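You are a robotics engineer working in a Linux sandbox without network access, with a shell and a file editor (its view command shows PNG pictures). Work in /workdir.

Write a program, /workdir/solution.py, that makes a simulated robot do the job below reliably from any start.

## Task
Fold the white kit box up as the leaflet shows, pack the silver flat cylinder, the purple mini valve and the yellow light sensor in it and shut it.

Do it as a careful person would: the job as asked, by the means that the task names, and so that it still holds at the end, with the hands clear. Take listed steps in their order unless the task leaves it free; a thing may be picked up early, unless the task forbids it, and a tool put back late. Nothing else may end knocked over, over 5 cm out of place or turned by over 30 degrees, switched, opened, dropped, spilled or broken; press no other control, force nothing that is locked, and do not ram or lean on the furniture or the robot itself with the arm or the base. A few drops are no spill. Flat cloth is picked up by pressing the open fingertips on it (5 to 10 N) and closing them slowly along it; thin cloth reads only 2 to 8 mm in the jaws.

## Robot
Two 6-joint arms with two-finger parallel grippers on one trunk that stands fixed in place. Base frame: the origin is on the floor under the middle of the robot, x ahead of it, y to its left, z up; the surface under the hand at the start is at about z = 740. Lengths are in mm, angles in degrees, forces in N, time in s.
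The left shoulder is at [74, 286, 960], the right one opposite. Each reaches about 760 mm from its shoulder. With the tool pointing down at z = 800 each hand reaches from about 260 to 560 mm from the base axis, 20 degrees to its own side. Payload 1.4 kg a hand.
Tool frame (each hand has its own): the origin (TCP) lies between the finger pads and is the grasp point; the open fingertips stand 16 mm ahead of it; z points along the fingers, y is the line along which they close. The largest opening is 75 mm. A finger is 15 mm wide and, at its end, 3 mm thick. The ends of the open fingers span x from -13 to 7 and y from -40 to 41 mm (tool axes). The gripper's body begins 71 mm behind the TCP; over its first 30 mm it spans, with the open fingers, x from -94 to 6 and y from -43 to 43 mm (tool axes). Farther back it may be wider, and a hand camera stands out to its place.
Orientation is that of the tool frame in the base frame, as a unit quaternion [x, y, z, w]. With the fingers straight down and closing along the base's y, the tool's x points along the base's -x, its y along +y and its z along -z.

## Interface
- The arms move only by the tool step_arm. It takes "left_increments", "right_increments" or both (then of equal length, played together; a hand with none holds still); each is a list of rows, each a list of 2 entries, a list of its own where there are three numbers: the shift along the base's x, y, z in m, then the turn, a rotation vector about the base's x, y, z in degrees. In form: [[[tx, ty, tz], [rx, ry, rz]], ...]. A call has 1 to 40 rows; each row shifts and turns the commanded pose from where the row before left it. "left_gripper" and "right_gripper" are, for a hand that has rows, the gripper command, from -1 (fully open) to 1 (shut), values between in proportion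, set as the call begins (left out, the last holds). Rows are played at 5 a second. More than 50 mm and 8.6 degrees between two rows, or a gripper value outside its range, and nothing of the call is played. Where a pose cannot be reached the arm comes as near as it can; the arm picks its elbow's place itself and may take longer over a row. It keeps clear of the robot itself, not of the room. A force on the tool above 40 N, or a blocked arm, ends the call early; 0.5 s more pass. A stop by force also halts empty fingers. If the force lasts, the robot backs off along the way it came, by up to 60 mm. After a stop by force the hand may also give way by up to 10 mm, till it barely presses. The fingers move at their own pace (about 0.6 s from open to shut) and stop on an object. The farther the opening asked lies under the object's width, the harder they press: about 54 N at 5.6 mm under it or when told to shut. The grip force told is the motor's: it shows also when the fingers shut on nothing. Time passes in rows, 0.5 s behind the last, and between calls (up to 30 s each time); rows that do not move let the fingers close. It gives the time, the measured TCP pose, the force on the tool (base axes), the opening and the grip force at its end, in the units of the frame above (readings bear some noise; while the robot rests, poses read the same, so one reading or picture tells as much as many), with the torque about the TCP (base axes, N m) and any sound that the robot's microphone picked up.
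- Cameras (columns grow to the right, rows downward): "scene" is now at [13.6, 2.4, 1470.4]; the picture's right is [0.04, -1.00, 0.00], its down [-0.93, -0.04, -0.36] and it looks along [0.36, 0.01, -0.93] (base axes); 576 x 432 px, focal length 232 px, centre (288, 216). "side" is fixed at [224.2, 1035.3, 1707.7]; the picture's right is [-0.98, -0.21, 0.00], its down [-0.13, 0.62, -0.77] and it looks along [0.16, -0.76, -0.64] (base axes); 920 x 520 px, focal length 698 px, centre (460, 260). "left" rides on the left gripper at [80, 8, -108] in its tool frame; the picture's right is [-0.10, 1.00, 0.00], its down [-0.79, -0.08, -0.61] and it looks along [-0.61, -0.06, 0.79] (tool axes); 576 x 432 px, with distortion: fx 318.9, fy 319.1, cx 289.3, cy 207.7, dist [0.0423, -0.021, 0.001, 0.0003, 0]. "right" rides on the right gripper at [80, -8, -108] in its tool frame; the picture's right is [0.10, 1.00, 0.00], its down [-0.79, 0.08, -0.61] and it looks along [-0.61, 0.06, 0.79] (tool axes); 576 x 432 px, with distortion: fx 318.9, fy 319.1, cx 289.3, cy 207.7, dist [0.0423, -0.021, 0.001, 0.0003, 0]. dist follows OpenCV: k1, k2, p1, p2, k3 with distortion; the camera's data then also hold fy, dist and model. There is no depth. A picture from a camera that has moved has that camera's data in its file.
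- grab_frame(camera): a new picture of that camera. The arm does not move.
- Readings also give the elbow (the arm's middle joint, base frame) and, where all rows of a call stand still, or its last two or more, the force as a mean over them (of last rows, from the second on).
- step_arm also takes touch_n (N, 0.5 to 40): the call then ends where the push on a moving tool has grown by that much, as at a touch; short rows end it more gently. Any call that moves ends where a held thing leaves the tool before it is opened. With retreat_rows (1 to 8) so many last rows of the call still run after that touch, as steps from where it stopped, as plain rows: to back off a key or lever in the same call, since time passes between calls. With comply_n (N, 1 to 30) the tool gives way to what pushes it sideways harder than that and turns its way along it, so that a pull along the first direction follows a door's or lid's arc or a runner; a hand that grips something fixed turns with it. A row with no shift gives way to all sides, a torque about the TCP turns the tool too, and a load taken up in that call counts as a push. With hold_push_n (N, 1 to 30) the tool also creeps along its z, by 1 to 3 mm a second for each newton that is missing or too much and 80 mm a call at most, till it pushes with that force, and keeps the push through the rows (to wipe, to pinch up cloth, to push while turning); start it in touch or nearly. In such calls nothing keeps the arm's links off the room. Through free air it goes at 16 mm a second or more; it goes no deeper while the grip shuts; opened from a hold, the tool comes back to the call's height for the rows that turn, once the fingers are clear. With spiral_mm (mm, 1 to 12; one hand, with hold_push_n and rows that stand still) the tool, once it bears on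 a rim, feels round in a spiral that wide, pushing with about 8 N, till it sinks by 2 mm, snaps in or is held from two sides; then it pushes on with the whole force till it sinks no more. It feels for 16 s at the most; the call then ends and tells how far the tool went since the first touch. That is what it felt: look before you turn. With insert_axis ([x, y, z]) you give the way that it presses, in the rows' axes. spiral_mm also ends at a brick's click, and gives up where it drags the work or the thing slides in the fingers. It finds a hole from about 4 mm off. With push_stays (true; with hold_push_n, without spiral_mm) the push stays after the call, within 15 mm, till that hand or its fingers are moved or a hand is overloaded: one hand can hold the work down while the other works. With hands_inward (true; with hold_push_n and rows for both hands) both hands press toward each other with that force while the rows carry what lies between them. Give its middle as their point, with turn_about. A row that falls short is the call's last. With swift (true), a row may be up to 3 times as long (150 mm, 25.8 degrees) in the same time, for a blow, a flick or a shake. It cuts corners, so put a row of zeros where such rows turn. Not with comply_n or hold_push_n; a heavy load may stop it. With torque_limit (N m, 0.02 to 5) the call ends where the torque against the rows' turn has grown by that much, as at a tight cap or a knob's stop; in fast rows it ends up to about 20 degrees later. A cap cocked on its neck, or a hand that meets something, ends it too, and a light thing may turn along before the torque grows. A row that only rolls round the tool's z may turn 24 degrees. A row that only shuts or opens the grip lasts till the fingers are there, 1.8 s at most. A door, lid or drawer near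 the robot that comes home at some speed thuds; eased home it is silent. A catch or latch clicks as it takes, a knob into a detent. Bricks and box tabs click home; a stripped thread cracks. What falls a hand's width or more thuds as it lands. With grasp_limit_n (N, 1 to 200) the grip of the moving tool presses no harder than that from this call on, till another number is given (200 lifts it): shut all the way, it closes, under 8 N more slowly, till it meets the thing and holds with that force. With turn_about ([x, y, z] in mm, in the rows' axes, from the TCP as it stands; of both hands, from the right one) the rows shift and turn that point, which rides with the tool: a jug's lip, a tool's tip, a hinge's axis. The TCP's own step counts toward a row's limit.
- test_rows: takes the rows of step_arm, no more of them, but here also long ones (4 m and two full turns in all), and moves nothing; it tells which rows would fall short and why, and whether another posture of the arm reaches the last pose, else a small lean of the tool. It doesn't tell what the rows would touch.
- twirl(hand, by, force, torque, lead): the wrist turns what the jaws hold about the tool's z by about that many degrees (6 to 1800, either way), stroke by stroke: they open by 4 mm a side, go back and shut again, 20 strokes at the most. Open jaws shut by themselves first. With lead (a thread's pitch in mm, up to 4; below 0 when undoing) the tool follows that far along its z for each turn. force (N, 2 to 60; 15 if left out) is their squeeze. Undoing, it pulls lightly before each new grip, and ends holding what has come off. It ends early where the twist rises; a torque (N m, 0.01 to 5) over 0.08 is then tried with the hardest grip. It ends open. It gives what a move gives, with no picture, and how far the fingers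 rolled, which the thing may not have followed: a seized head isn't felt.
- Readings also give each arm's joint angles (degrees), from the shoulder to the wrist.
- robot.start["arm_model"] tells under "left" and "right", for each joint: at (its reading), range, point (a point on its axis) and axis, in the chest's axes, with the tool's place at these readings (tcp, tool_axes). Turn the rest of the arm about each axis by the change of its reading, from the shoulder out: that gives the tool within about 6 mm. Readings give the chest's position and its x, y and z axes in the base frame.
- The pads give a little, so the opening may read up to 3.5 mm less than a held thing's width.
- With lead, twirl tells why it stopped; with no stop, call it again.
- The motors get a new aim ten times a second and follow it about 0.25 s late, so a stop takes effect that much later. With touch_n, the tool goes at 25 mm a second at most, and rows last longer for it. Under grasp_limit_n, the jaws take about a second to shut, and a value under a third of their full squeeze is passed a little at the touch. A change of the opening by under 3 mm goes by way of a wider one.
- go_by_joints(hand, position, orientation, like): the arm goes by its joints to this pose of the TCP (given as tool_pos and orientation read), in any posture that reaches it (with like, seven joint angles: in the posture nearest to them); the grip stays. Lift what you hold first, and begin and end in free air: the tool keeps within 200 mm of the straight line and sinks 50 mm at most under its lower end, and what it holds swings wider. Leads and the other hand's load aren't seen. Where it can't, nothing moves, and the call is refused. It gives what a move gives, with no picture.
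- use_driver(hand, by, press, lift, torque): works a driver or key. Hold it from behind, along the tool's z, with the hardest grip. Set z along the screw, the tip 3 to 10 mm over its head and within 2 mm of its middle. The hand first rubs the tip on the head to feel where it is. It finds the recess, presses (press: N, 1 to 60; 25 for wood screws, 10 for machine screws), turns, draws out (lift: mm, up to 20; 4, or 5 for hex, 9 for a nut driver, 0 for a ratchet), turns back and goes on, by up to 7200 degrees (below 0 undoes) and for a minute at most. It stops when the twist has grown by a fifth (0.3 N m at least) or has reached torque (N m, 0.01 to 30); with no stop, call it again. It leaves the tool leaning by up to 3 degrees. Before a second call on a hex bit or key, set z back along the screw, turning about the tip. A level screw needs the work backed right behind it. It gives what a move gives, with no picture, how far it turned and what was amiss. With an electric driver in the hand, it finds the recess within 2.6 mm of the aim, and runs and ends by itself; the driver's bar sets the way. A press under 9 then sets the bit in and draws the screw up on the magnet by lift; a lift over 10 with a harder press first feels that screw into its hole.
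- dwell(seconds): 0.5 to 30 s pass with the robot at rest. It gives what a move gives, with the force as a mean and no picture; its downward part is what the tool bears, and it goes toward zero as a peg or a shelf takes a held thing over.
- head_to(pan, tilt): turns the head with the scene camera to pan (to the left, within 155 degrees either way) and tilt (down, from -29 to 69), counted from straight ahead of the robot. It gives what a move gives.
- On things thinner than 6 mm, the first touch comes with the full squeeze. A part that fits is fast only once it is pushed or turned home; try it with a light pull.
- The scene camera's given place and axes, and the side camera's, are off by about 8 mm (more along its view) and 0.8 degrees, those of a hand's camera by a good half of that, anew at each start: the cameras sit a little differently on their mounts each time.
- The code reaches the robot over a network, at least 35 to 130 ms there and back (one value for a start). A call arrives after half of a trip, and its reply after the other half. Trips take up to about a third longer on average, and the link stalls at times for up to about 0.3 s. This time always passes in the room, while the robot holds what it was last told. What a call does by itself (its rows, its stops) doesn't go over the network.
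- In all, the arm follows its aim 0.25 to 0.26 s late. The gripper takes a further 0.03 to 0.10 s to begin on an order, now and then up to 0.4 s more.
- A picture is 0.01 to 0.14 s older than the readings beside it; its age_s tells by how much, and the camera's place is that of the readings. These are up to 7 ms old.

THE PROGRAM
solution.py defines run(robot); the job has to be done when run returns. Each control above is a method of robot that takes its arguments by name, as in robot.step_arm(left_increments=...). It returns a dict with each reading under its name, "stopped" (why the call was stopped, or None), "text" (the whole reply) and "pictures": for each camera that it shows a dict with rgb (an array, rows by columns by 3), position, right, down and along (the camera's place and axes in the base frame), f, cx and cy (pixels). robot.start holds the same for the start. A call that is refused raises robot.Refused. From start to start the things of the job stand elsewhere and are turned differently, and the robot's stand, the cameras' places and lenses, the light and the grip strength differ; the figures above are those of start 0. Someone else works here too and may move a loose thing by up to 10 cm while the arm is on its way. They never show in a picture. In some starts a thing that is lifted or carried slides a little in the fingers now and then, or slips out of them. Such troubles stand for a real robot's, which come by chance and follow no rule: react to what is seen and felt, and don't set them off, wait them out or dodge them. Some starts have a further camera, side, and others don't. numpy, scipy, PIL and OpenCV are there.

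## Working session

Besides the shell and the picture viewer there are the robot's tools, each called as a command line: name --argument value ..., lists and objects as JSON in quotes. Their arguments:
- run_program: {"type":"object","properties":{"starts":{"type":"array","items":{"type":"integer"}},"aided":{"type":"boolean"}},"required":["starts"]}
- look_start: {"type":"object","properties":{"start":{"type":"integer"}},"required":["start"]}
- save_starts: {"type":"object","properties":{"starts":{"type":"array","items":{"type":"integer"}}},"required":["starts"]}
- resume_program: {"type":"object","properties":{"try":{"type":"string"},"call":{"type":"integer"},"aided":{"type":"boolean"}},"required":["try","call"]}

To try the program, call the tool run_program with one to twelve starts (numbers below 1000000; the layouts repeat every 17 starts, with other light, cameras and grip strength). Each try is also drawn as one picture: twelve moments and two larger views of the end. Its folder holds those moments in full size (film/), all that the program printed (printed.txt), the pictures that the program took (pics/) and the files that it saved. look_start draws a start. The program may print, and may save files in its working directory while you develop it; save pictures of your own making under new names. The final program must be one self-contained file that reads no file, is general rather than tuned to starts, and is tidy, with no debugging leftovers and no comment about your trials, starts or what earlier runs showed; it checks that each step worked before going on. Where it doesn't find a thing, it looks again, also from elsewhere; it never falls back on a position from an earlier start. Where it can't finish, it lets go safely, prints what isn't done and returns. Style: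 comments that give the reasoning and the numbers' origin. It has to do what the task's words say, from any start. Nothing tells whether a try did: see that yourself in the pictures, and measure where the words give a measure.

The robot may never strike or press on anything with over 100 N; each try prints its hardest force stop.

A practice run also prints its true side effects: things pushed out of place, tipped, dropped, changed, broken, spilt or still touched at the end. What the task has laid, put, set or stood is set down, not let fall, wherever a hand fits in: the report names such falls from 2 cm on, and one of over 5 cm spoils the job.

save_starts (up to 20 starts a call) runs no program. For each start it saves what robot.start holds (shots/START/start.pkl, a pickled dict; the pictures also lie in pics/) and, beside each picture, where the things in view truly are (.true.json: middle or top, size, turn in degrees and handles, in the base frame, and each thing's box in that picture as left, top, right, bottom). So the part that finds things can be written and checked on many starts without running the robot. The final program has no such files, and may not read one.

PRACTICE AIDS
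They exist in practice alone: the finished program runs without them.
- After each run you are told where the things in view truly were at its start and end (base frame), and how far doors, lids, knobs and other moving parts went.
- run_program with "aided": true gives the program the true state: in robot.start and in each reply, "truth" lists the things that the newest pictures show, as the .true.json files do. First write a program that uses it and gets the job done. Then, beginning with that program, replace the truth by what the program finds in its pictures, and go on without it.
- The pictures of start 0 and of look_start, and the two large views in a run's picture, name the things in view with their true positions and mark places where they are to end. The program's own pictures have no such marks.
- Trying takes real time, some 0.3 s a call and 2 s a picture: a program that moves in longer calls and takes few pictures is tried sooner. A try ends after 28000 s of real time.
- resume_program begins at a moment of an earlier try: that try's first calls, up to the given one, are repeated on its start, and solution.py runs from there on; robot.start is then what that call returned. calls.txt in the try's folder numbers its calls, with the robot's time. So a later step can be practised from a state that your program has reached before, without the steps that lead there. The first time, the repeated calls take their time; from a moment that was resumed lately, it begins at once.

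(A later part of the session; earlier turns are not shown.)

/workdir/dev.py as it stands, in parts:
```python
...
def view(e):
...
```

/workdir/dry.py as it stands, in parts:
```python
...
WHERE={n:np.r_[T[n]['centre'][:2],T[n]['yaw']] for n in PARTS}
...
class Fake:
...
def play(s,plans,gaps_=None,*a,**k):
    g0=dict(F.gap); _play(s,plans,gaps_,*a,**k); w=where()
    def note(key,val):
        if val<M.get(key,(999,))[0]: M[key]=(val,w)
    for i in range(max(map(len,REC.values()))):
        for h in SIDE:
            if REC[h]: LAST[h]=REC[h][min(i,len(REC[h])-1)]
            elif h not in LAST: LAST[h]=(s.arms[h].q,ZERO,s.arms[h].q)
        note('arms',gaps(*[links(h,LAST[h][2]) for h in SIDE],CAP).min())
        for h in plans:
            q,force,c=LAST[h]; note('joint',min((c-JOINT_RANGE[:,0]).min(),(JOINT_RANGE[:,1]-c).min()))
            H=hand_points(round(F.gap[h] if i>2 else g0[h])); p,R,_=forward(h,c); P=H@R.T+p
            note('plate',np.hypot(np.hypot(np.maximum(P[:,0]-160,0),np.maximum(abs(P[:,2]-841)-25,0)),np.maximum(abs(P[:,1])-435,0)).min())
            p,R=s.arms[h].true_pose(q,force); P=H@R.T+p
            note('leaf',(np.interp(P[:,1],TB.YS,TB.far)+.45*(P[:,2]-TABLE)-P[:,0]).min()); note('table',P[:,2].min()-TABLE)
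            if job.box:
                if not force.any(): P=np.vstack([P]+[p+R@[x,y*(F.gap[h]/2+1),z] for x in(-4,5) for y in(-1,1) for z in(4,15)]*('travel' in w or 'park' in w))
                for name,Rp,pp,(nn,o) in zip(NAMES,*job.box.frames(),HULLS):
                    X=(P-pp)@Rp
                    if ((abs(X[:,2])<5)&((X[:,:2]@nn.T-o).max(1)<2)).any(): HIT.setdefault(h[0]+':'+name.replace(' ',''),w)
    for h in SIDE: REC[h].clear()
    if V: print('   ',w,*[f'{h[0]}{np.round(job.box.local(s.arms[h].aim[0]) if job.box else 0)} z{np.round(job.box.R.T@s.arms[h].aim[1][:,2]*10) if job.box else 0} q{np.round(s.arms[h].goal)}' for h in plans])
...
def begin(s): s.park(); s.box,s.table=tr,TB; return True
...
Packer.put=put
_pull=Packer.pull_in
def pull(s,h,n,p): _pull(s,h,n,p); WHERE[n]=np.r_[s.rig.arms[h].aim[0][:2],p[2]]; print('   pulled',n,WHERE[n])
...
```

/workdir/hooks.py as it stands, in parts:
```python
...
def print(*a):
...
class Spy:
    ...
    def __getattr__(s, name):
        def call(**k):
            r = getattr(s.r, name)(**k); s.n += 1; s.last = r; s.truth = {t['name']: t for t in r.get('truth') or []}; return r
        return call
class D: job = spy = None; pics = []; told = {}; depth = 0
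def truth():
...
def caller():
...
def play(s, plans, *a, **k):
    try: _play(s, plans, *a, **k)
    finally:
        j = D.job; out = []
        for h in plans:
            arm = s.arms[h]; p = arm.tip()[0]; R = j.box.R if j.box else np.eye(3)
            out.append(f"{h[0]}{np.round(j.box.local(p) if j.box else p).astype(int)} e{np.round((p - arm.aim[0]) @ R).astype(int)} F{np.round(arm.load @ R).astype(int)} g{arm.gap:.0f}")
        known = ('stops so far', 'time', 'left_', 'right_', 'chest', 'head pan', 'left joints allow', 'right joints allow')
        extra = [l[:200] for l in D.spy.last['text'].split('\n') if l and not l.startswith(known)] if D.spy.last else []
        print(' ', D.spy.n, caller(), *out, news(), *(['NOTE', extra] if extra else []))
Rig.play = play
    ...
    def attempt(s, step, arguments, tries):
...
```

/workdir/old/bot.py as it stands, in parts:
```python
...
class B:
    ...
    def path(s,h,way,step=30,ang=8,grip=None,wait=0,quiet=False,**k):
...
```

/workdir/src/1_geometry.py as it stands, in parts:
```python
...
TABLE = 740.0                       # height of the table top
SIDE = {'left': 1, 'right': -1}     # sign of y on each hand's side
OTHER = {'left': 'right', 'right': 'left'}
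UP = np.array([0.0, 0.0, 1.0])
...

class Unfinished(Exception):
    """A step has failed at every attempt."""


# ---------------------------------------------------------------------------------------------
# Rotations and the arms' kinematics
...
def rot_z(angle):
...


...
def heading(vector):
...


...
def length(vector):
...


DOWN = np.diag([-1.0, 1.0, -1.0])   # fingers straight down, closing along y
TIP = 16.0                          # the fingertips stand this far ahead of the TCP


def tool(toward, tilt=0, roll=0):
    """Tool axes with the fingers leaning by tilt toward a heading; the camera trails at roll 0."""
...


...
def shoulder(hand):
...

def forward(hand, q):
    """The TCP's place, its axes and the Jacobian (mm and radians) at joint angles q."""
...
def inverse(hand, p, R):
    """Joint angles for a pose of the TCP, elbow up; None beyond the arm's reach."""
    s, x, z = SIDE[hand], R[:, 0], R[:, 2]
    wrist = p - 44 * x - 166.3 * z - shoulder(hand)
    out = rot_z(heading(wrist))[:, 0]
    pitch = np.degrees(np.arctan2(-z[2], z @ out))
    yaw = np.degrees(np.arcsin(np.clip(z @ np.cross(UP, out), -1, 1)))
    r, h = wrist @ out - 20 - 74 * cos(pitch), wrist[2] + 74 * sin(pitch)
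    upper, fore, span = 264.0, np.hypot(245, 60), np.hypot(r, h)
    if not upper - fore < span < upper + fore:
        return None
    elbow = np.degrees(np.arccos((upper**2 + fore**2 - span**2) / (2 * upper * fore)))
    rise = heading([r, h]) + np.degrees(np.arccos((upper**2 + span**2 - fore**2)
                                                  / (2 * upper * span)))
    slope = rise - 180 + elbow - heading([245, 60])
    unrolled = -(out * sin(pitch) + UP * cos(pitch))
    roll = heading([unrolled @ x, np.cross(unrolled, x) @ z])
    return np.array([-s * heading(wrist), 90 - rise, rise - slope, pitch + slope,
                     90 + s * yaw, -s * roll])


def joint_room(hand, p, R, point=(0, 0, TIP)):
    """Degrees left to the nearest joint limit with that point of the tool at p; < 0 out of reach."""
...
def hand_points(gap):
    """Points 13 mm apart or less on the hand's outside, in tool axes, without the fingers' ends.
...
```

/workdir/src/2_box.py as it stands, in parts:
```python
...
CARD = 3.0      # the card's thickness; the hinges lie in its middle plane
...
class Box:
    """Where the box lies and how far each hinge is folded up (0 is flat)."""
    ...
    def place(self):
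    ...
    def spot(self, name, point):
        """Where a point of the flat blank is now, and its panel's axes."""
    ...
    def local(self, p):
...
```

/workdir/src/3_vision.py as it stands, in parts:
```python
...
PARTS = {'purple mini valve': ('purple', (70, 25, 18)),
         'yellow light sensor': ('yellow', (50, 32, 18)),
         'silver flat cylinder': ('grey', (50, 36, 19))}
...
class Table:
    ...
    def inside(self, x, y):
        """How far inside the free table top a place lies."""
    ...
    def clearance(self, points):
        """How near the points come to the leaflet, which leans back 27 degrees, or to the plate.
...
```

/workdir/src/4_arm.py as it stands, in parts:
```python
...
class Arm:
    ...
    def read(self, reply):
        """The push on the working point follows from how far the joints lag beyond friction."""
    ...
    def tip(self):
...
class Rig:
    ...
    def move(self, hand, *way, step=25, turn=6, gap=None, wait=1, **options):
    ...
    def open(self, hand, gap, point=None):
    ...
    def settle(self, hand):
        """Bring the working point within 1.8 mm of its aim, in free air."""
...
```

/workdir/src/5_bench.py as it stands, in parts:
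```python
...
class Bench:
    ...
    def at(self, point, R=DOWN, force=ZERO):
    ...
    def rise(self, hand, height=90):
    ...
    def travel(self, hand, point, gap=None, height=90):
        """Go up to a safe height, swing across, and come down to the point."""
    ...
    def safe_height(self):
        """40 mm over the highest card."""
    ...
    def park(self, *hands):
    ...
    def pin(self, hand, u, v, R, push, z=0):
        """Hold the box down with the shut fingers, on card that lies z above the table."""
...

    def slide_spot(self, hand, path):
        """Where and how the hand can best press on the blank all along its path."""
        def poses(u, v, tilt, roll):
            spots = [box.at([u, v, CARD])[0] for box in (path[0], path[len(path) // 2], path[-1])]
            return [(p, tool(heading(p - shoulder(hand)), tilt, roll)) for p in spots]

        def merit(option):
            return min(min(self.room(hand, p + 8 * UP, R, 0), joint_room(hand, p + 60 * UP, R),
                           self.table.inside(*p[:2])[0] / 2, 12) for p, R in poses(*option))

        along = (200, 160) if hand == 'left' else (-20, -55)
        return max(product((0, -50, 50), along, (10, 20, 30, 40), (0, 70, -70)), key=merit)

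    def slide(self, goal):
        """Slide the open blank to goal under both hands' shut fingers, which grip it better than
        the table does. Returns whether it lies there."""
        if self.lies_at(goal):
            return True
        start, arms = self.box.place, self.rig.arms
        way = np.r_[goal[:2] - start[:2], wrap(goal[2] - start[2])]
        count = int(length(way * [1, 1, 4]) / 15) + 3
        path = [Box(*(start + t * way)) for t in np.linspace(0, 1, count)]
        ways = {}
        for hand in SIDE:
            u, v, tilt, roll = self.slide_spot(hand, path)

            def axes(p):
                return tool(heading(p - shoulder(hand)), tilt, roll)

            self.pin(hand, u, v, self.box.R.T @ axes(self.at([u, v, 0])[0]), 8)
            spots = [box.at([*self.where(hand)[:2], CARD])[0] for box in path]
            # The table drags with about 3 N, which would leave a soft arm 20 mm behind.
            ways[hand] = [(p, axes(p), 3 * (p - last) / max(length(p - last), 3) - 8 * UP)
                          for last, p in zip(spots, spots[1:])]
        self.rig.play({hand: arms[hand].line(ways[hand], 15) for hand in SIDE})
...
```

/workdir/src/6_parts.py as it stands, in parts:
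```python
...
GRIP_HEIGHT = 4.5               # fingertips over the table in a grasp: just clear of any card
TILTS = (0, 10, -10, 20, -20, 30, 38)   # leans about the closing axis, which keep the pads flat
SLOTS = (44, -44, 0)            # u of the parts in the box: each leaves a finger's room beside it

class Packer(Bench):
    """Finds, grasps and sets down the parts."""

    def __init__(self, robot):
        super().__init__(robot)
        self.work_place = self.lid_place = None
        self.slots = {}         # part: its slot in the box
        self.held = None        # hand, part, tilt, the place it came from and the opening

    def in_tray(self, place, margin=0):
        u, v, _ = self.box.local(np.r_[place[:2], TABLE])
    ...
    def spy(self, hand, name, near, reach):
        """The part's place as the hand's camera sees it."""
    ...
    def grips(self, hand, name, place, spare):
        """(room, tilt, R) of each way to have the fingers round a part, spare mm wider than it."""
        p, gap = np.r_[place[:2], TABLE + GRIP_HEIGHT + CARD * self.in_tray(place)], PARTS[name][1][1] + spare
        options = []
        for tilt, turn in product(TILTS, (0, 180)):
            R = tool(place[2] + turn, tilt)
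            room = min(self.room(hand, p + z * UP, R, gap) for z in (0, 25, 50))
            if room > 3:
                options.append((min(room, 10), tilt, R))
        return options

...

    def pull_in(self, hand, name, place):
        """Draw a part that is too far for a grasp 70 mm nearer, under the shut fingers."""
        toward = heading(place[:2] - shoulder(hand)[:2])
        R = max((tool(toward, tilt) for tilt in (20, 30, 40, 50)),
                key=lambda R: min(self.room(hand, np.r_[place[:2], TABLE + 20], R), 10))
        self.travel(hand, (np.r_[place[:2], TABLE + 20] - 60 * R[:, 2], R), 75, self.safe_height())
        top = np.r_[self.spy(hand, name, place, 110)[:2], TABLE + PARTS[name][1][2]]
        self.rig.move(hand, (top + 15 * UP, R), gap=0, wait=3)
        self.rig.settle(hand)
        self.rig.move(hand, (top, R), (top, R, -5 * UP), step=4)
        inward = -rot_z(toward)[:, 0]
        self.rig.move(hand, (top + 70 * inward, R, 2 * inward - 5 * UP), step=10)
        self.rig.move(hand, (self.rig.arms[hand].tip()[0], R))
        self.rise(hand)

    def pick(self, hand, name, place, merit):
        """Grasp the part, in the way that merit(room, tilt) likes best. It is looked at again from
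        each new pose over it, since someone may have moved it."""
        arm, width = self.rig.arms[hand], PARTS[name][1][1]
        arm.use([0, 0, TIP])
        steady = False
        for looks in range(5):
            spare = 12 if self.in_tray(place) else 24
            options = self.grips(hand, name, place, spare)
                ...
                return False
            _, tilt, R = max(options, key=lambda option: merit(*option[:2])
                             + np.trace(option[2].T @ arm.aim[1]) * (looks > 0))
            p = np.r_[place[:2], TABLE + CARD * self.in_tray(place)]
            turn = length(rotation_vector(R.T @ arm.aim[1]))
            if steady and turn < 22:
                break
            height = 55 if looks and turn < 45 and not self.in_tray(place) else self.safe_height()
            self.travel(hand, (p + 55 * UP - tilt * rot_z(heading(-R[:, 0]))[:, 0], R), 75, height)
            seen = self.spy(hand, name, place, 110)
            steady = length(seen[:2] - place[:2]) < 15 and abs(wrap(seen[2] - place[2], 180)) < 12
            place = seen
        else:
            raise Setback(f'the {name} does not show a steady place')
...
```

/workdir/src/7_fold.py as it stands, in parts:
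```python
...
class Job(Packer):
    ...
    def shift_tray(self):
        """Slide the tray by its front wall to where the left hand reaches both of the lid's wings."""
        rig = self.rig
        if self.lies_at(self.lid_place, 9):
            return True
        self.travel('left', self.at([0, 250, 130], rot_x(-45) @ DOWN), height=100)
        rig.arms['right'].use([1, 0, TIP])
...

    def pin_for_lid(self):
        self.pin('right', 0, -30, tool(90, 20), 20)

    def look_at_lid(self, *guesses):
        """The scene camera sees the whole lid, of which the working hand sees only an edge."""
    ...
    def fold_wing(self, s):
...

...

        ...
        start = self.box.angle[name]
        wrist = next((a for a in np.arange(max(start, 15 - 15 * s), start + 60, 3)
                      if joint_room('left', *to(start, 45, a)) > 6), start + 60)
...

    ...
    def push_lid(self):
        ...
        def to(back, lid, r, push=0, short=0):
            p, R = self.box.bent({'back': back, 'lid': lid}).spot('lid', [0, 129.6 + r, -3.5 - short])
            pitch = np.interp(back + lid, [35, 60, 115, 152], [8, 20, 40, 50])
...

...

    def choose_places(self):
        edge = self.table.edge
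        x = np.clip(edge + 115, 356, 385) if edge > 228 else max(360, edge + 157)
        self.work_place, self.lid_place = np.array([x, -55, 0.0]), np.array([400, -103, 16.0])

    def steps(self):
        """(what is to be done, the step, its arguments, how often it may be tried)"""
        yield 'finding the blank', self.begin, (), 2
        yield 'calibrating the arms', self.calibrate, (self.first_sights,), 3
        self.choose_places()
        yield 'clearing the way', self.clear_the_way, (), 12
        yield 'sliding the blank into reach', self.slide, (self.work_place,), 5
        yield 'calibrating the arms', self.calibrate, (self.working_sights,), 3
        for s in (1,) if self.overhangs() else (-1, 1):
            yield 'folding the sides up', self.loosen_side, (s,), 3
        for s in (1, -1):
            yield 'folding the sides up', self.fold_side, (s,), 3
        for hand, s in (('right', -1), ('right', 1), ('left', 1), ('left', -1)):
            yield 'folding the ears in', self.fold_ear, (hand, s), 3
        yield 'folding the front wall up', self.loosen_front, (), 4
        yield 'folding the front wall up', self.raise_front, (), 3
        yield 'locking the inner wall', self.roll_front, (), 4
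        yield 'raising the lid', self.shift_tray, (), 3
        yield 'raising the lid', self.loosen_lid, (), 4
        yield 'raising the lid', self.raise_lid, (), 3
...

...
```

```bash
cd /workdir && python3 - <<'EOF'
s=open('src/7_fold.py').read()
s=s.replace("self.pin('right', 0, -30, tool(90, 20), 20)","self.pin('right', 0, -15, tool(90, 35), 20)")
s=s.replace("np.arange(max(start, 15 - 15 * s), start + 60, 3)","np.arange(max(start, 45 * (s < 0)), start + 60, 3)")
open('src/7_fold.py','w').write(s)
EOF
V=1 python3 sweep.py 7 l 400 -103 16 | grep -v "^ *$" | sed -n 1,200p | cut -c1-110 | grep -v "loosen_lid\|dwell" | awk 'NR<75'
```

```text
    begin:63/park:84 l0 z0 q[-79.  11.  90.  78.  91.   1.]
    begin:63/park:84 r0 z0 q[-79.  11.  90.  78.  91.   1.]
    raise_lid:343/travel:72 l[ 25. 348.  19.] z[-0. -8. -6.] q[-15.  32. 132.  15.  40.   2.]
    raise_lid:344 l[ 25. 308.  19.] z[-0. -8. -6.] q[ -7.  32. 134.   4.  41.  14.]
    raise_lid:345 l[ 25. 259. 136.] z[-0. -8. -6.] q[  2.  11. 127.  21.  43.  27.]
    raise_lid:347 l[ 25. 256. 134.] z[ 0. -7. -7.] q[  1.  12. 129.  20.  45.  25.]
    raise_lid:349 l[ 25. 182. 197.] z[-0. -6. -8.] q[ 17.  12. 108.  38.  59.  40.]
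    raise_lid:350 l[ 25.  30. 209.] z[-0. -4. -9.] q[36. 41. 56. 61. 74. 55.]
    raise_lid:352 l[ 25. 219. 173.] z[ 0. -8. -6.] q[  7.   9. 126.  19.  43.  34.]
    raise_lid:353 l[ 25. 219. 173.] z[ 0. -8. -6.] q[  7.   9. 126.  19.  43.  34.]
    raise_lid:354 l[ 25. 267. 210.] z[ 0. -8. -6.] q[ -2.   4. 121.  38.  40.  22.]
    fold_wing:374/travel:72 l[157. 233. 206.] z[ 0. -7. -7.] q[ 0. 34. 77. 54. 48. 22.]
    fold_wing:375 l[119. 223. 135.] z[ 0. -7. -7.] q[  3.  31. 100.  32.  49.  26.]
    fold_wing:377 l[119. 206. 117.] z[ 0. -7. -7.] q[  5.  33. 100.  27.  49.  29.]
    fold_wing:378 l[119. 206. 117.] z[ 0. -7. -7.] q[  5.  33. 100.  27.  49.  29.]
    fold_wing:379 l[ 59. 195. 127.] z[ 0. -7. -7.] q[  20.    7.  132.   11.   56. -106.]
    fold_wing:381 l[ 87. 183. 139.] z[ 0. -7. -7.] q[ 18.  18. 110.  23.  54. -47.]
    fold_wing:382 l[ 87. 183. 139.] z[ 0. -7. -7.] q[ 18.  18. 110.  23.  54. -47.]
    fold_wing:383 l[ 87. 259. 218.] z[ 0. -7. -7.] q[  7.   8. 104.  48.  50. -60.]
    fold_wing:374/travel:72 l[-81. 233. 206.] z[ 0. -7. -7.] q[ 38. -31. 141.  32.  65. -72.]
    fold_wing:375 l[-119.  223.  135.] z[ 0. -7. -7.] q[ 51. -29. 158.   9.  73. -62.]
    fold_wing:377 l[-119.  206.  117.] z[ 0. -7. -7.] q[ 53. -21. 159.  -1.  75. -60.]
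    fold_wing:378 l[-110.  189.  133.] z[ 0. -7. -7.] q[ 52. -18. 153.   3.  74. -61.]
    fold_wing:379 l[-59. 195. 127.] z[ 0. -7. -7.] q[ 26.   0. 140.   7.  58.  23.]
    fold_wing:381 l[-87. 183. 139.] z[ 0. -7. -7.] q[ 41. -10. 142.   8.  67. -24.]
    fold_wing:382 l[-87. 183. 139.] z[ 0. -7. -7.] q[ 41. -10. 142.   8.  67. -24.]
    fold_wing:383 l[-87. 259. 218.] z[ 0. -7. -7.] q[ 28. -30. 135.  40.  60. -36.]
    fold_flap:398/travel:72 l[-10. 294. 176.] z[ 3. -8. -5.] q[ -9. -17. 157.  -2.  38.  39.]
    fold_flap:399 l[-10. 276. 166.] z[ 3. -8. -5.] q[ -4. -14. 159. -12.  41.  44.]
    fold_flap:401 l[-10. 245. 149.] z[ 3. -8. -5.] q[  5.  -6. 161. -27.  48.  52.]
    fold_flap:402 l[-10. 245. 149.] z[ 3. -8. -5.] q[  5.  -6. 161. -27.  48.  52.]
    fold_flap:404 l[-10. 258.  89.] z[ 3.  5. -8.] q[ 43.  35.  96.  67. 121.  59.]
    fold_flap:407 l[-10. 241. 141.] z[ 3.  1. -9.] q[ 37.  11. 111.  50. 106.  51.]
    fold_flap:408 l[-10. 241. 141.] z[ 3.  1. -9.] q[ 37.  11. 111.  50. 106.  51.]
    fold_flap:409 l[-10. 238. 186.] z[ 3.  1. -9.] q[ 37.   9. 103.  60. 106.  51.]
    fold_flap:410/park:84 l[-10. 238. 199.] z[ 3.  1. -9.] q[ 37.   9. 100.  63. 106.  51.]
    fold_flap:410/park:84 l[-93. 733. 230.] z[  0.   0. -10.] q[-79.  11.  90.  78.  91.   1.]
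    shut:443/push_lid:418 r[ -0. -15.  90.] z[ 0.  6. -8.] q[ 18.  31.  99.  49.  55. -87.]
    shut:443/push_lid:418 r[-10. -74.  90.] z[ 2.  7. -7.] q[  1.  36.  98.  45.  46. -20.]
    shut:443/push_lid:418 r[-10. -74.  62.] z[ 2.  7. -7.] q[  1.  40. 100.  40.  46. -20.]
    shut:443/push_lid:418 r[-10. -74.  51.] z[ 2.  7. -7.] q[  1.  41. 100.  37.  46. -20.]
    shut:443/push_lid:428 l[  0. 329. 168.] z[ -0. -10.  -2.] q[-22.  27. 127.  57.  12. -31.]
    shut:443/push_lid:429 l[  0. 221.  79.] z[ -0. -10.  -2.] q[  1.  48. 148. -74.  19.  61.]
    shut:443/push_lid:432 l[  0.  54. 120.] z[-0. -8. -6.] q[ 32.  29. 115.  -6.  58.  60.]
    shut:443/push_lid:433 l[ 0. 21. 98.] z[-0. -7. -7.] q[ 37.  36. 101.   6.  65.  61.]
    shut:443/push_lid:436 r[ -10. -134.  121.] z[ 2.  7. -7.] q[ -7.  39.  85.  62.  46. -31.]
    shut:443/push_lid:437 l[ 0. 14. 89.] z[ 0. -6. -8.] q[37. 39. 98.  9. 67. 61.]
    shut:451 r[   0. -105.  160.] z[  0.   0. -10.] q[19. 36. 71. 72. 90.  3.]
    shut:452 r[   0. -101.  125.] z[ -0.   1. -10.] q[18. 37. 77. 65. 86.  2.]
    shut:454 r[ -0. -99. 102.] z[ -0.   1. -10.] q[18. 39. 81. 61. 86.  2.]
    shut:458 l[ -0. 120.  90.] z[ 0. -6. -8.] q[ 28.  24. 121.   4.  62.  52.]
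    shut:460 l[ -0. 120.  50.] z[ 0. -7. -8.] q[ 35.  26. 125.  -6.  65. -31.]
    shut:462 l[-0. 96. 16.] z[ 0. -7. -8.] q[ 38.  35. 121. -12.  67. -29.]
    shut:462 l[-0. 88. 11.] z[ 0. -7. -8.] q[ 39.  36. 120. -12.  67. -28.]
    shut:464 l[-0. 88.  8.] z[ 0. -7. -8.] q[ 39.  37. 120. -12.  67. -28.]
    shut:467 r[ -0. -85.  89.] z[ -0.   1. -10.] q[20. 40. 82. 58. 86.  4.]
    shut:468 r[ -0. -61.  84.] z[  0.   0. -10.] q[25. 41. 81. 57. 89.  9.]
    shut:473 r[ -0. -65.  58.] z[  0.   2. -10.] q[20. 42. 85. 52. 79.  4.]
    shut:479 r[-0. -6. 69.] z[ -0.   2. -10.] q[19. 42. 86. 52. 80.  3.]
    shut:481 r[-0. -6. 69.] z[ -0.  -1. -10.] q[24. 42. 83. 56. 93.  8.]
    shut:483 r[-0. -6. 51.] z[ -0.  -1. -10.] q[24. 44. 84. 52. 93.  8.]
    shut:486/rise:62 r[ -0.  -6. 120.] z[ -0.  -1. -10.] q[24. 39. 76. 65. 93.  8.]
    shut:487/rise:62 l[ -0.  88. 120.] z[ 0. -7. -8.] q[ 38.  20. 113.  11.  67. -28.]
    shut:489/park:84 l[ -0.  92. 130.] z[ 0. -7. -8.] q[ 38.  19. 112.  14.  67. -28.]
    shut:489/park:84 l[-93. 733. 230.] z[  0.   0. -10.] q[-79.  11.  90.  78.  91.   1.]
    shut:489/park:84 r[  1. -43. 130.] z[ -0.  -1. -10.] q[24. 38. 75. 67. 93.  8.]
    shut:489/park:84 r[-410. -374.  230.] z[  0.   0. -10.] q[-79.  11.  90.  78.  91.   1.]
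400 -103 16 joint 7 shut:443 arms 23 shut:458 plate 10 shut:443 leaf 13 wing:3791
```

```bash
cd /workdir && python3 - <<'EOF'
s=open('src/7_fold.py').read()
old=s[s.index("    def choose_places(self):"):s.index("    def steps(self):")]
new='''    def choose_places(self):
        """Where the box is to lie for the tray's folds, and where for the lid's.

        Nearer than x = 368 the hands meet the robot's plate, and beyond 385 the far side is out
        of reach. A fingertip needs 17 mm of table beside the near side, or else none at all. The
        box is turned and moved from there only as far as it takes to keep off the leaflet.
        """
        edge = self.table.edge
        x = max(368, edge + 157) if edge <= 228 else np.clip(edge + 85, 364, 376)

        def best(places, outermost):
            def merit(place):
                box = Box(*place)
                clear = self.table.clearance(np.array([box.at(p)[0] for p in outermost]))
                return min(clear, 18) - length((place - places[0]) * [0.3, 0.1, 1])
            return max(places, key=merit)

        # The outermost points are the blank's far corners and those of the hands at work there.
        self.work_place = best(np.array(list(product([x], (-65, -80, -95), (0, 2, 4, 6)))),
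                               [[128, 261, 0], [128, 180, 0], [140, 120, 0], [165, -15, 10]])
        self.lid_place = best(np.array(list(product((404, 400), [-103], (16, 18, 20)))),
                              [[203, 175, 90]])

'''
s=s.replace(old,new)
s=s.replace("spot('lid', [0, 129.6 + r, -3.5 - short])","spot('lid', [10, 129.6 + r, -3.5 - short])")
open('src/7_fold.py','w').write(s)
s=open('dry.py').read()
s=s.replace("note('leaf',(np.interp(P[:,1],TB.YS,TB.far)+.45*(P[:,2]-TABLE)-P[:,0]).min());","d=np.interp(P[:,1],TB.YS,TB.far)+.45*(P[:,2]-TABLE)-P[:,0]; note('leaf',d.min(),job.box and job.box.local(P[d.argmin()]).round());")
s=s.replace("def note(key,val):\n        if val<M.get(key,(999,))[0]: M[key]=(val,w)","def note(key,val,x=''):\n        if val<M.get(key,(999,))[0]: M[key]=(val,w+str(x))")
s=s.replace("leaf=12","leaf=26")
open('dry.py','w').write(s)
EOF
(python3 dry.py 7 > /tmp/a.txt 2>&1 & python3 dry.py 11 > /tmp/b.txt 2>&1; wait); cut -c1-250 /tmp/a.txt /tmp/b.txt | sed 's/ [lr]:[a-z+-]*([a-z_]*:[0-9]*)//g'
```

```text
begin()                    joint 9
   sights right 4
   sights left 4
calibrate                  joint 9 plate 46
places [368 -95   6] [ 400 -103   20] edge 188.0 far 484.0 box [324. -52.  33.] {'pur': array([ 412., -339.,   96.]), 'yel': array([ 331., -421.,  110.]), 'sil': array([463., 328., -22.])} 0.0
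   put purple mini valve [ 440.  -380.   168.1] tilt 0
clear_the_way()            joint 9 table 24
slide(array([368, -95,   6 arms -2!(slide:263/rise:62) joint 9 plate 15!(slide:247/pin:95) table 24
   sights right 8
   sights left 8
calibrate                  joint 9 plate 46 leaf 19!(calibrate:68/travel:72[193. 262. 152.])
loosen_side(-1,)           joint 5 plate 21!(loosen_side:49/pin:95) leaf 23!(loosen_side:64[191.  36.  92.]) table 20
loosen_side(1,)            joint 11 plate 9!(loosen_side:60) table 20
fold_side(1,)              joint 12 plate 40 leaf 28 table 17
fold_side(-1,)             joint 22 plate 12!(fold_side:104) table 22
fold_ear('right', -1)      joint 11 plate 35 table 18
fold_ear('right', 1)       joint 23
fold_ear('left', 1)        joint 9 plate 42 leaf 49 table 19 l:back(fold_ear:123/travel:67)
fold_ear('left', -1)       joint 11 plate 23!(fold_ear:143)
loosen_front()             joint 19 table 10
raise_front()              joint 23 table 23
roll_front()               joint 28
shift_tray()               joint 31 table 20 l:base(shift_tray:269/travel:67)
loosen_lid()               joint 25 plate 16!(loosen_lid:309) table 10
raise_lid()                arms 36 joint 29 plate 5!(raise_lid:343/travel:72) table 27
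fold_wing(1,)              joint 18 leaf 36
fold_wing(-1,)             joint 16 plate 6!(fold_wing:377)
fold_flap()                joint 7 plate 36
   put purple mini valve [441.3 -88.  -70. ] tilt 0
pack('purple mini valve',) joint 5 table 20 r:base(pack:189/park:84)
   put yellow light sensor [ 400. -103.  -70.] tilt 0
pack('yellow light sensor' joint 6 table 24
   put silver flat cylinder [ 358.7 -118.   110. ] tilt 10
pack('silver flat cylinder joint 9 leaf 47 table 22
shut()                     arms 11!(shut:443/push_lid:418) joint 1!(shut:443/push_lid:429) plate 0!(shut:443/push_lid:429) table 18 l:wing+(shut:443/push_lid:428) l:flap(shut:443/push_lid:428) l:lid(shut:443/push_lid:432) r:lid(shut:
time 1112 calls 341
begin()                    joint 9
   sights right 4
   sights left 4
calibrate                  joint 9
places [376. -65.   0.] [ 404 -103   16] edge 292.0 far 716.0 box [479.  99. -44.] {'pur': array([409., 312., 151.]), 'yel': array([ 374.,  413., -142.]), 'sil': array([ 380., -427.,   16.])} 0.0
   put purple mini valve [ 400.   500.  -149.5] tilt 0
clear_the_way()            joint 9 table 24
slide(array([376., -65.,   joint 7 plate 50 table 23
   sights right 8
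   sights left 8
calibrate                  joint 9
loosen_side(1,)            joint 12 plate 19!(loosen_side:64) table 20
fold_side(1,)              joint 14 table 17
fold_side(-1,)             joint 28 plate 21!(fold_side:100) table 18
fold_ear('right', -1)      joint 11 table 18
fold_ear('right', 1)       joint 27
fold_ear('left', 1)        joint 18 table 19 l:back(fold_ear:123/travel:67)
fold_ear('left', -1)       joint 12 plate 47
loosen_front()             joint 29 table 10
raise_front()              joint 32 table 23
roll_front()               joint 30
shift_tray()               joint 31 table 20 l:base(shift_tray:269/travel:67)
loosen_lid()               joint 30 plate 48 table 10
raise_lid()                joint 25 plate 38 table 27
fold_wing(1,)              joint 11
fold_wing(-1,)             joint 16 plate 18!(fold_wing:377)
fold_flap()                joint 9 plate 39
   put purple mini valve [ 361.7 -115.1  106. ] tilt 10
pack('purple mini valve',) joint 9 table 20 r:base(pack:189/park:84)
   put yellow light sensor [399.9 -88.6 106. ] tilt 10
pack('yellow light sensor' joint 7 table 22
   put silver flat cylinder [ 450.4 -105.3  -74. ] tilt 0
pack('silver flat cylinder joint 7 table 24
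shut()                     arms 26 joint 7 plate 24!(shut:443/push_lid:429) table 18 l:lid(shut:443/push_lid:432) l:flap(shut:443/push_lid:432) l:wing+(shut:443/push_lid:432)
time 1058 calls 324
```

```bash
cd /workdir && python3 - <<'EOF'
s=open('src/7_fold.py').read()
s=s.replace("""best(np.array(list(product((404, 400), [-103], (16, 18, 20)))),
                              [[203, 175, 90]])""","""best(np.array(list(product((404, 401, 398), [-103], [16]))), [[203, 175, 90]])""")
s=s.replace("        rig = self.rig\n        self.pin('right', -10, -74,","        rig = self.rig\n        self.park('left')\n        self.look_at_lid()\n        self.pin('right', -10, -74,")
open('src/7_fold.py','w').write(s)
s=open('dry.py').read()
s=s.replace("note('plate',np.hypot(np.hypot(np.maximum(P[:,0]-160,0),np.maximum(abs(P[:,2]-841)-25,0)),np.maximum(abs(P[:,1])-435,0)).min())","d=np.hypot(np.hypot(np.maximum(P[:,0]-160,0),np.maximum(abs(P[:,2]-841)-25,0)),np.maximum(abs(P[:,1])-435,0)); note('plate',d.min(),H[d.argmin()].astype(int))")
open('dry.py','w').write(s)
EOF
V=1 python3 dry.py 7 > /tmp/a.txt 2>&1; grep -v "^   " /tmp/a.txt | grep '!' | cut -c1-200| sed 's/ [lr]:[a-z+-]*([a-z_]*:[0-9]*)//g'; grep "^    slide" /tmp/a.txt
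```

```text
slide(array([368, -95,   6 arms -2!(slide:263/rise:62) joint 9 plate 15!(slide:247/pin:95[ -94  -43 -101]) table 24
calibrate                  joint 9 plate 46 leaf 19!(calibrate:68/travel:72[193. 262. 152.])
loosen_side(-1,)           joint 5 plate 21!(loosen_side:49/pin:95[ 102  -24 -130]) leaf 23!(loosen_side:64[191.  36.  92.]) table 20
loosen_side(1,)            joint 11 plate 9!(loosen_side:60[-105   58  -68]) table 20
fold_side(-1,)             joint 22 plate 12!(fold_side:104[-105   58  -68]) table 22
fold_ear('left', -1)       joint 11 plate 23!(fold_ear:143[102  24 -98])
fold_wing(1,)              joint 12 leaf 15!(fold_wing:379[227. 255. 169.])
fold_wing(-1,)             joint 15 plate 14!(fold_wing:377[-38 -37 -20])
shut()                     arms 26 joint 7 plate 18!(shut:445/push_lid:431[ 102   24 -130]) table 18 l:lid(shut:445/push_lid:434) l:flap(shut:445/push_lid:434) l:wing+(shut:445/push_lid:434) r:flap(sh
    slide:247/pin:92 l[ 50. 160.  90.] z[  0.  -2. -10.] q[ 50.   8. 129.  33.  91. -61.]
    slide:247/pin:93 l[ 50. 160.  14.] z[  0.  -2. -10.] q[ 50.  20. 136.  14.  91. -61.]
    slide:247/pin:95 l[ 50. 160.   3.] z[  0.  -2. -10.] q[ 50.  23. 136.  11.  91. -61.]
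    slide:247/pin:92 r[ -0. -20.  90.] z[  2.   0. -10.] q[ 40.  26. 104.  41.  89.   0.]
    slide:247/pin:93 r[ -0. -20.  14.] z[  2.   0. -10.] q[ 40.  35. 110.  25.  89.   0.]
    slide:247/pin:95 r[ -0. -20.   3.] z[  2.   0. -10.] q[ 40.  36. 110.  23.  89.   0.]
    slide:252 l[131.  59.   3.] z[  1.  -2. -10.] q[ 40.  41. 103.  26.  90. -64.] r[  4. -79.   3.] z[  2.  -0. -10.] q[ 31.  37. 110.  24.  90.   0.]
    slide:259 l[131.  59.   3.] z[  1.  -2. -10.] q[ 40.  41. 103.  26.  90. -64.] r[  4. -79.   3.] z[  2.  -0. -10.] q[ 31.  37. 110.  24.  90.   0.]
    slide:263/rise:62 l[ 50. 160.  90.] z[  1.  -1. -10.] q[ 40.  31.  96.  42.  91. -64.]
    slide:263/rise:62 r[  0. -21.  90.] z[  2.   1. -10.] q[ 31.  26. 103.  41.  90.   0.]
    slide:264/park:84 l[ 50. 158. 130.] z[  1.  -1. -10.] q[ 40.  28.  91.  50.  91. -64.]
    slide:264/park:84 l[-187.  694.  230.] z[  0.   0. -10.] q[-79.  11.  90.  78.  91.   1.]
    slide:264/park:84 r[  2. -20. 130.] z[  2.   1. -10.] q[31. 23. 98. 49. 90. -0.]
    slide:264/park:84 r[-308. -451.  230.] z[  0.   0. -10.] q[-79.  11.  90.  78.  91.   1.]
```

```bash
cd /workdir && python3 - <<'EOF'
s=open('src/5_bench.py').read()
old=s[s.index("    def slide_spot(self"):s.index("    def slide(self")]
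new='''    def slide_spots(self, path):
        """For each hand, where and how it can best press on the blank all along its path."""
        def poses(hand, u, v, tilt, roll):
            spots = [box.at([u, v, CARD])[0] for box in (path[0], path[len(path) // 2], path[-1])]
            return [(p, tool(heading(p - shoulder(hand)), tilt, roll)) for p in spots]

        def rated(hand, along):
            for option in product((0, -50, 50), along, (10, 20, 30, 40), (0, 70, -70)):
                way = poses(hand, *option)
                room = min(min(self.room(hand, p + 8 * UP, R, 0), joint_room(hand, p + 60 * UP, R),
                               self.table.inside(*p[:2])[0] / 2, 12) for p, R in way)
                yield option, room, np.array([p + R @ WRIST for p, R in way])

        # The wrists' housings meet when the wrists are about 150 mm apart.
        pairs = product(rated('left', (200, 160, 240)), rated('right', (-20, -55, -105)))
        left, right = max(pairs, key=lambda pair: min(
            pair[0][1], pair[1][1], (length(pair[0][2] - pair[1][2]).min() - 165) / 3)
            + (pair[0][1] + pair[1][1]) / 10)
        return {'left': left[0], 'right': right[0]}

'''
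s=s.replace(old,new)
s=s.replace("""        for hand in SIDE:
            u, v, tilt, roll = self.slide_spot(hand, path)

            def axes(p):""","""        for hand, (u, v, tilt, roll) in self.slide_spots(path).items():
            def axes(p):""")
open('src/5_bench.py','w').write(s)
s=open('src/1_geometry.py').read()
s=s.replace("TIP = 16.0                          # the fingertips stand this far ahead of the TCP\n","TIP = 16.0                          # the fingertips stand this far ahead of the TCP\nWRIST = np.array([-44, 0, -166.3])  # where the wrist's last two axes meet, in tool axes\n")
s=s.replace("wrist = p - 44 * x - 166.3 * z - shoulder(hand)","wrist = p + R @ WRIST - shoulder(hand)")
s=s.replace('''

class Unfinished(Exception):
    """A step has failed at every attempt."""
''','')
open('src/1_geometry.py','w').write(s)
s=open('hooks.py').read()
s=s.replace("        print(' ', D.spy.n, caller(), *out,","""        if PROBE:
            for h in plans:
                p, R, _ = forward(h, s.arms[h].command); P = hand_points(round(s.arms[h].gap)) @ R.T + p
                d = np.hypot(np.hypot(np.maximum(P[:, 0] - 160, 0), np.maximum(abs(P[:, 2] - 841) - 25, 0)), np.maximum(abs(P[:, 1]) - 435, 0)).min()
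                if d < 32:
                    t = D.spy.test_rows(**{(OTHER[h] if isinstance(s.robot, Mirror) else h) + '_increments': [[[-0.004, 0, 0], [0, 0, 0]]] * 9})['text']; out.append(f'PLATE {d:.0f} ' + t[:150].replace('\\n', '|'))
        print(' ', D.spy.n, caller(), *out,""")
s=s.replace("class D: job","PROBE = True\nclass D: job")
s=s.replace("r = getattr(s.r, name)(**k); s.n += 1;","r = getattr(s.r, name)(**k); s.n += 1\n            if name == 'test_rows': return r\n           ")
open('hooks.py','w').write(s)
EOF
for s in 7 6 5 8; do python3 dry.py $s 2>&1 | grep "^slide\|^clear\|put\|pull\|SETB\|never\|^pack\|Error" | cut -c1-150 | sed 's/ [lr]:[a-z+-]*([a-z_]*:[0-9]*)//g' > /tmp/d$s.txt & [ $s = 6 ] && wait; done; wait; cat /tmp/d[7658].txt; ./build dev
```

```text
   put silver flat cylinder [ 320.   380.  -162.9] tilt 0
clear_the_way()            joint 9 plate 50 table 24
slide(array([364., -65.,   joint 9 table 21
   put purple mini valve [446.3 -90.9 -74. ] tilt 20
pack('purple mini valve',) joint 9 table 20 r:base(pack:189/park:84)
   put yellow light sensor [ 404. -103.  -74.] tilt 0
pack('yellow light sensor' joint 8 table 24
   put silver flat cylinder [ 357.6 -100.7  106. ] tilt 0
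pack('silver flat cylinder joint 7 plate 51 table 24
   put purple mini valve [ 460.  -360.   171.5] tilt 0
clear_the_way()            joint 9 table 24
slide(array([368, -65,   0 joint 9 table 25
   put purple mini valve [446.3 -90.9 -74. ] tilt 0
pack('purple mini valve',) joint 5 table 20 r:base(pack:189/park:84)
   put yellow light sensor [ 404. -103.  -74.] tilt 0
pack('yellow light sensor' joint 5 table 24
SETBACK a pose is beyond the reach of the left arm ['pack:210', 'pick:94']
pack('silver flat cylinder joint 8
   put purple mini valve [ 440.  -380.   168.1] tilt 0
clear_the_way()            joint 9 table 24
slide(array([368, -95,   6 joint 9 plate 15!(slide:252/pin:95[ -94  -43 -101]) table 24
   put purple mini valve [440.3 -90.9 -74. ] tilt 0
pack('purple mini valve',) joint 5 table 20 r:base(pack:189/park:84)
   put yellow light sensor [ 398. -103.  -74.] tilt 0
pack('yellow light sensor' joint 6 table 24
   put silver flat cylinder [ 351.6 -100.7  106. ] tilt 10
pack('silver flat cylinder joint 8 leaf 46 table 22
   put yellow light sensor [ 420.  -360.   170.5] tilt 0
clear_the_way()            joint 9 table 24
slide(array([364., -65.,   joint 9 plate 44 table 23
   put purple mini valve [446.3 -90.9 -74. ] tilt 20
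pack('purple mini valve',) joint 9 table 20 r:base(pack:189/park:84)
   put yellow light sensor [ 404. -103.  -74.] tilt 0
pack('yellow light sensor' joint 8 table 24
   put silver flat cylinder [ 357.6 -100.7  106. ] tilt 10
pack('silver flat cylinder joint 7 table 22
```

```bash
cd /workdir && python3 - <<'EOF'
s=open('src/6_parts.py').read()
s=s.replace("""            room = min(self.room(hand, p + z * UP, R, gap) for z in (0, 25, 50))
""","""            room = min(self.room(hand, at, R, gap) for at in (p, p + 25 * UP, hover(p, R)))
""")
s=s.replace("(p + 55 * UP - tilt * rot_z(heading(-R[:, 0]))[:, 0], R), 75, height)","(hover(p, R), R), 75, height)")
s=s.replace('''

class Packer(Bench):''','''

def hover(p, R):
    """The fingertips' place from which the hand's camera has a part at p well in view."""
    return p + 55 * (UP - R[:, 2] * [1, 1, 0])


class Packer(Bench):''')
open('src/6_parts.py','w').write(s)
EOF
python3 dry.py 6 2>&1 | grep "^slide\|^clear\|put\|pull\|SETB\|never\|^pack\|Error" | cut -c1-150 | sed 's/ [lr]:[a-z+-]*([a-z_]*:[0-9]*)//g' | tail -3; ./build dev
```

```text
pack('yellow light sensor' joint 5 table 24
SETBACK a pose is beyond the reach of the left arm ['pack:215', 'pick:99']
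pack('silver flat cylinder joint 8
```

```bash
cd /workdir && sed -n 97,100p src/6_parts.py; V=1 python3 dry.py 6 2>&1 | grep -B6 -A3 SETB | cut -c1-150
```

```text
            options = self.grips(hand, name, place, spare)
            if not options:
                self.pull_in(hand, name, place)
                return False
    pack:221/put:84 r[ 0.  0. 60.] z[  0.   0. -10.] q[ 36.  39.  91.  50.  90. -70.]
    pack:223 r[ 0.  0. 85.] z[  0.   0. -10.] q[ 36.  36.  89.  55.  90. -70.]
    pack:224 r[ 0.  0. 85.] z[  0.   0. -10.] q[ 36.  36.  89.  55.  90. -70.]
pack('yellow light sensor' joint 5 table 24
    pack:194/park:84 r[  0.   0. 201.] z[  0.   0. -10.] q[ 36.  32.  69.  79.  90. -70.]
    pack:194/park:84 r[-414. -373.  230.] z[  0.   0. -10.] q[-79.  11.  90.  78.  91.   1.]
SETBACK a pose is beyond the reach of the left arm ['pack:215', 'pick:99']
pack('silver flat cylinder joint 8
    shut:445/push_lid:420 r[-10. -74.  90.] z[ 2.  7. -7.] q[  1.  37.  97.  45.  46. -20.]
    shut:445/push_lid:420 r[-10. -74.  62.] z[ 2.  7. -7.] q[  1.  40.  98.  40.  46. -20.]
```

```bash
cd /workdir && cat > t3.py <<'EOF'
import sys; sys.argv=['',6]
from dry import *
job.begin(); job.box=Box(404,-103,16)
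pl=WHERE['silver flat cylinder']; print(pl); p=np.r_[pl[:2],TABLE+4.5]
for turn in(0,180):
  for tilt in (-38,-30,-20,-10,0,10,20):
    R=tool(pl[2]+turn,tilt); o=[]
    for at in(p,p+25*UP,hover(p,R)):
        P=hand_points(60)@R.T+at-TIP*R[:,2]; q=inverse('left',at-TIP*R[:,2],R); o+=[round(joint_room('left',at,R)),round(TB.clearance(P)),round(P[:,2].min()-TABLE),'|']
    print(turn,tilt,*o,q)
EOF
python3 t3.py
```

```text
[ 227.  378. -116.]
0 -38 4 -20 -3 | 3 -20 22 | 9 -20 52 | [ 43.9   5.8 166.5  21.3 125.9 -67.7]
0 -30 2 -20 12 | 2 -20 37 | 6 -20 67 | [ 32.6  -7.4 168.6  22.6 119.8 -82.4]
0 -20 2 -20 18 | 4 -20 43 | 7 -20 73 | [  15.8  -18.2  167.9   26.6  109.7 -100.8]
0 -10 -3 -20 24 | -3 -20 49 | 1 -20 79 | [  -0.9  -19.4  163.7   31.2   98.9 -117.2]
0 0 -13 -20 28 | -13 -20 54 | -13 -20 84 | [ -14.6  -13.5  156.9   36.6   90.  -130.6]
0 10 -21 -20 27 | -21 -20 52 | -23 -17 82 | [ -24.6   -4.3  148.4   43.7   83.7 -141. ]
0 20 -28 -20 25 | -28 -20 50 | -31 -5 80 | [ -31.7    6.2  138.7   52.2   79.5 -149.3]
180 -38 33 12 -3 | 29 11 22 | 19 29 52 | [-44.3  44.4 102.7  69.2  78.   15.7]
180 -30 41 7 12 | 36 6 37 | 27 23 67 | [-42.9  35.7 111.6  61.   79.6  18.5]
180 -20 46 1 18 | 46 1 43 | 37 10 73 | [-40.4  24.8 122.5  51.1  82.1  22.3]
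180 -10 37 -7 24 | 38 -4 49 | 42 1 79 | [-37.   13.7 133.   42.2  85.5  26.6]
180 0 28 -19 28 | 29 -10 54 | 32 -8 84 | [-32.3   2.6 142.9  34.5  90.   31.7]
180 10 19 -20 27 | 21 -20 52 | 23 -17 82 | [-25.4  -8.3 151.8  28.6  96.2  38.1]
180 20 12 -20 25 | 14 -20 50 | 16 -20 80 | [-15.8 -18.2 159.3  25.3 104.8  46.5]
```

```bash
cd /workdir && python3 - <<'EOF'
s=open('src/6_parts.py').read()
old=s[s.index("    def pull_in(self"):s.index("    def pick(self")]
new='''    def drag(self, hand, name, place):
        """Where no grasp fits, draw the part toward the middle of the arm's reach under the shut
        fingers, which grip it better than the table does."""
        top = np.r_[place[:2], TABLE + PARTS[name][1][2]]
        way = rot_z(heading([400, 400 * SIDE[hand]] - place[:2]))[:, 0]
        toward = heading(top - shoulder(hand))
        R = max((tool(toward + turn, tilt) for tilt in (20, 30, 40, 50, 0, -20, -35)
                 for turn in (0, 45, -45, 90, -90)),
                key=lambda R: min(self.room(hand, top, R, 0), self.room(hand, top + 70 * way, R, 0),
                                  self.room(hand, hover(top, R), R), 10))
        self.travel(hand, (hover(top, R), R), 75, self.safe_height())
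        top[:2] = self.spy(hand, name, place, 110)[:2]
        if length(top[:2] - place[:2]) > 25:
            return
        self.rig.move(hand, (top + 15 * UP, R), gap=0, wait=3)
        self.rig.settle(hand)
        self.rig.move(hand, (top, R), (top, R, -5 * UP), step=4)
        self.rig.move(hand, (top + 70 * way, R, 2 * way - 5 * UP), step=10)
        self.rig.move(hand, (self.rig.arms[hand].tip()[0], R))
        self.rise(hand)

'''
s=s.replace(old,new).replace("self.pull_in(","self.drag(").replace("(0, 10, -10, 20, -20, 30, 38)   #","(0, 10, -10, 20, -20, 30, -30, 38)  #")
open('src/6_parts.py','w').write(s)
s=open('dry.py').read().replace('Packer.pull_in','Packer.drag'); open('dry.py','w').write(s)
EOF
python3 dry.py 6 2>&1 | grep "put\|pull\|SETB\|never\|^pack\|Error" | cut -c1-150 | sed 's/ [lr]:[a-z+-]*([a-z_]*:[0-9]*)//g' | tail -4; ./build dev
```

```text
   put silver flat cylinder [ 280.   420.  -151.4] tilt -10
   put silver flat cylinder [ 280.   420.  -151.4] tilt -10
never done
pack('silver flat cylinder joint 2!(pack:218/set_aside:180) plate 17!(pack:218/set_aside:168[  6  67 -56]) table 7
```

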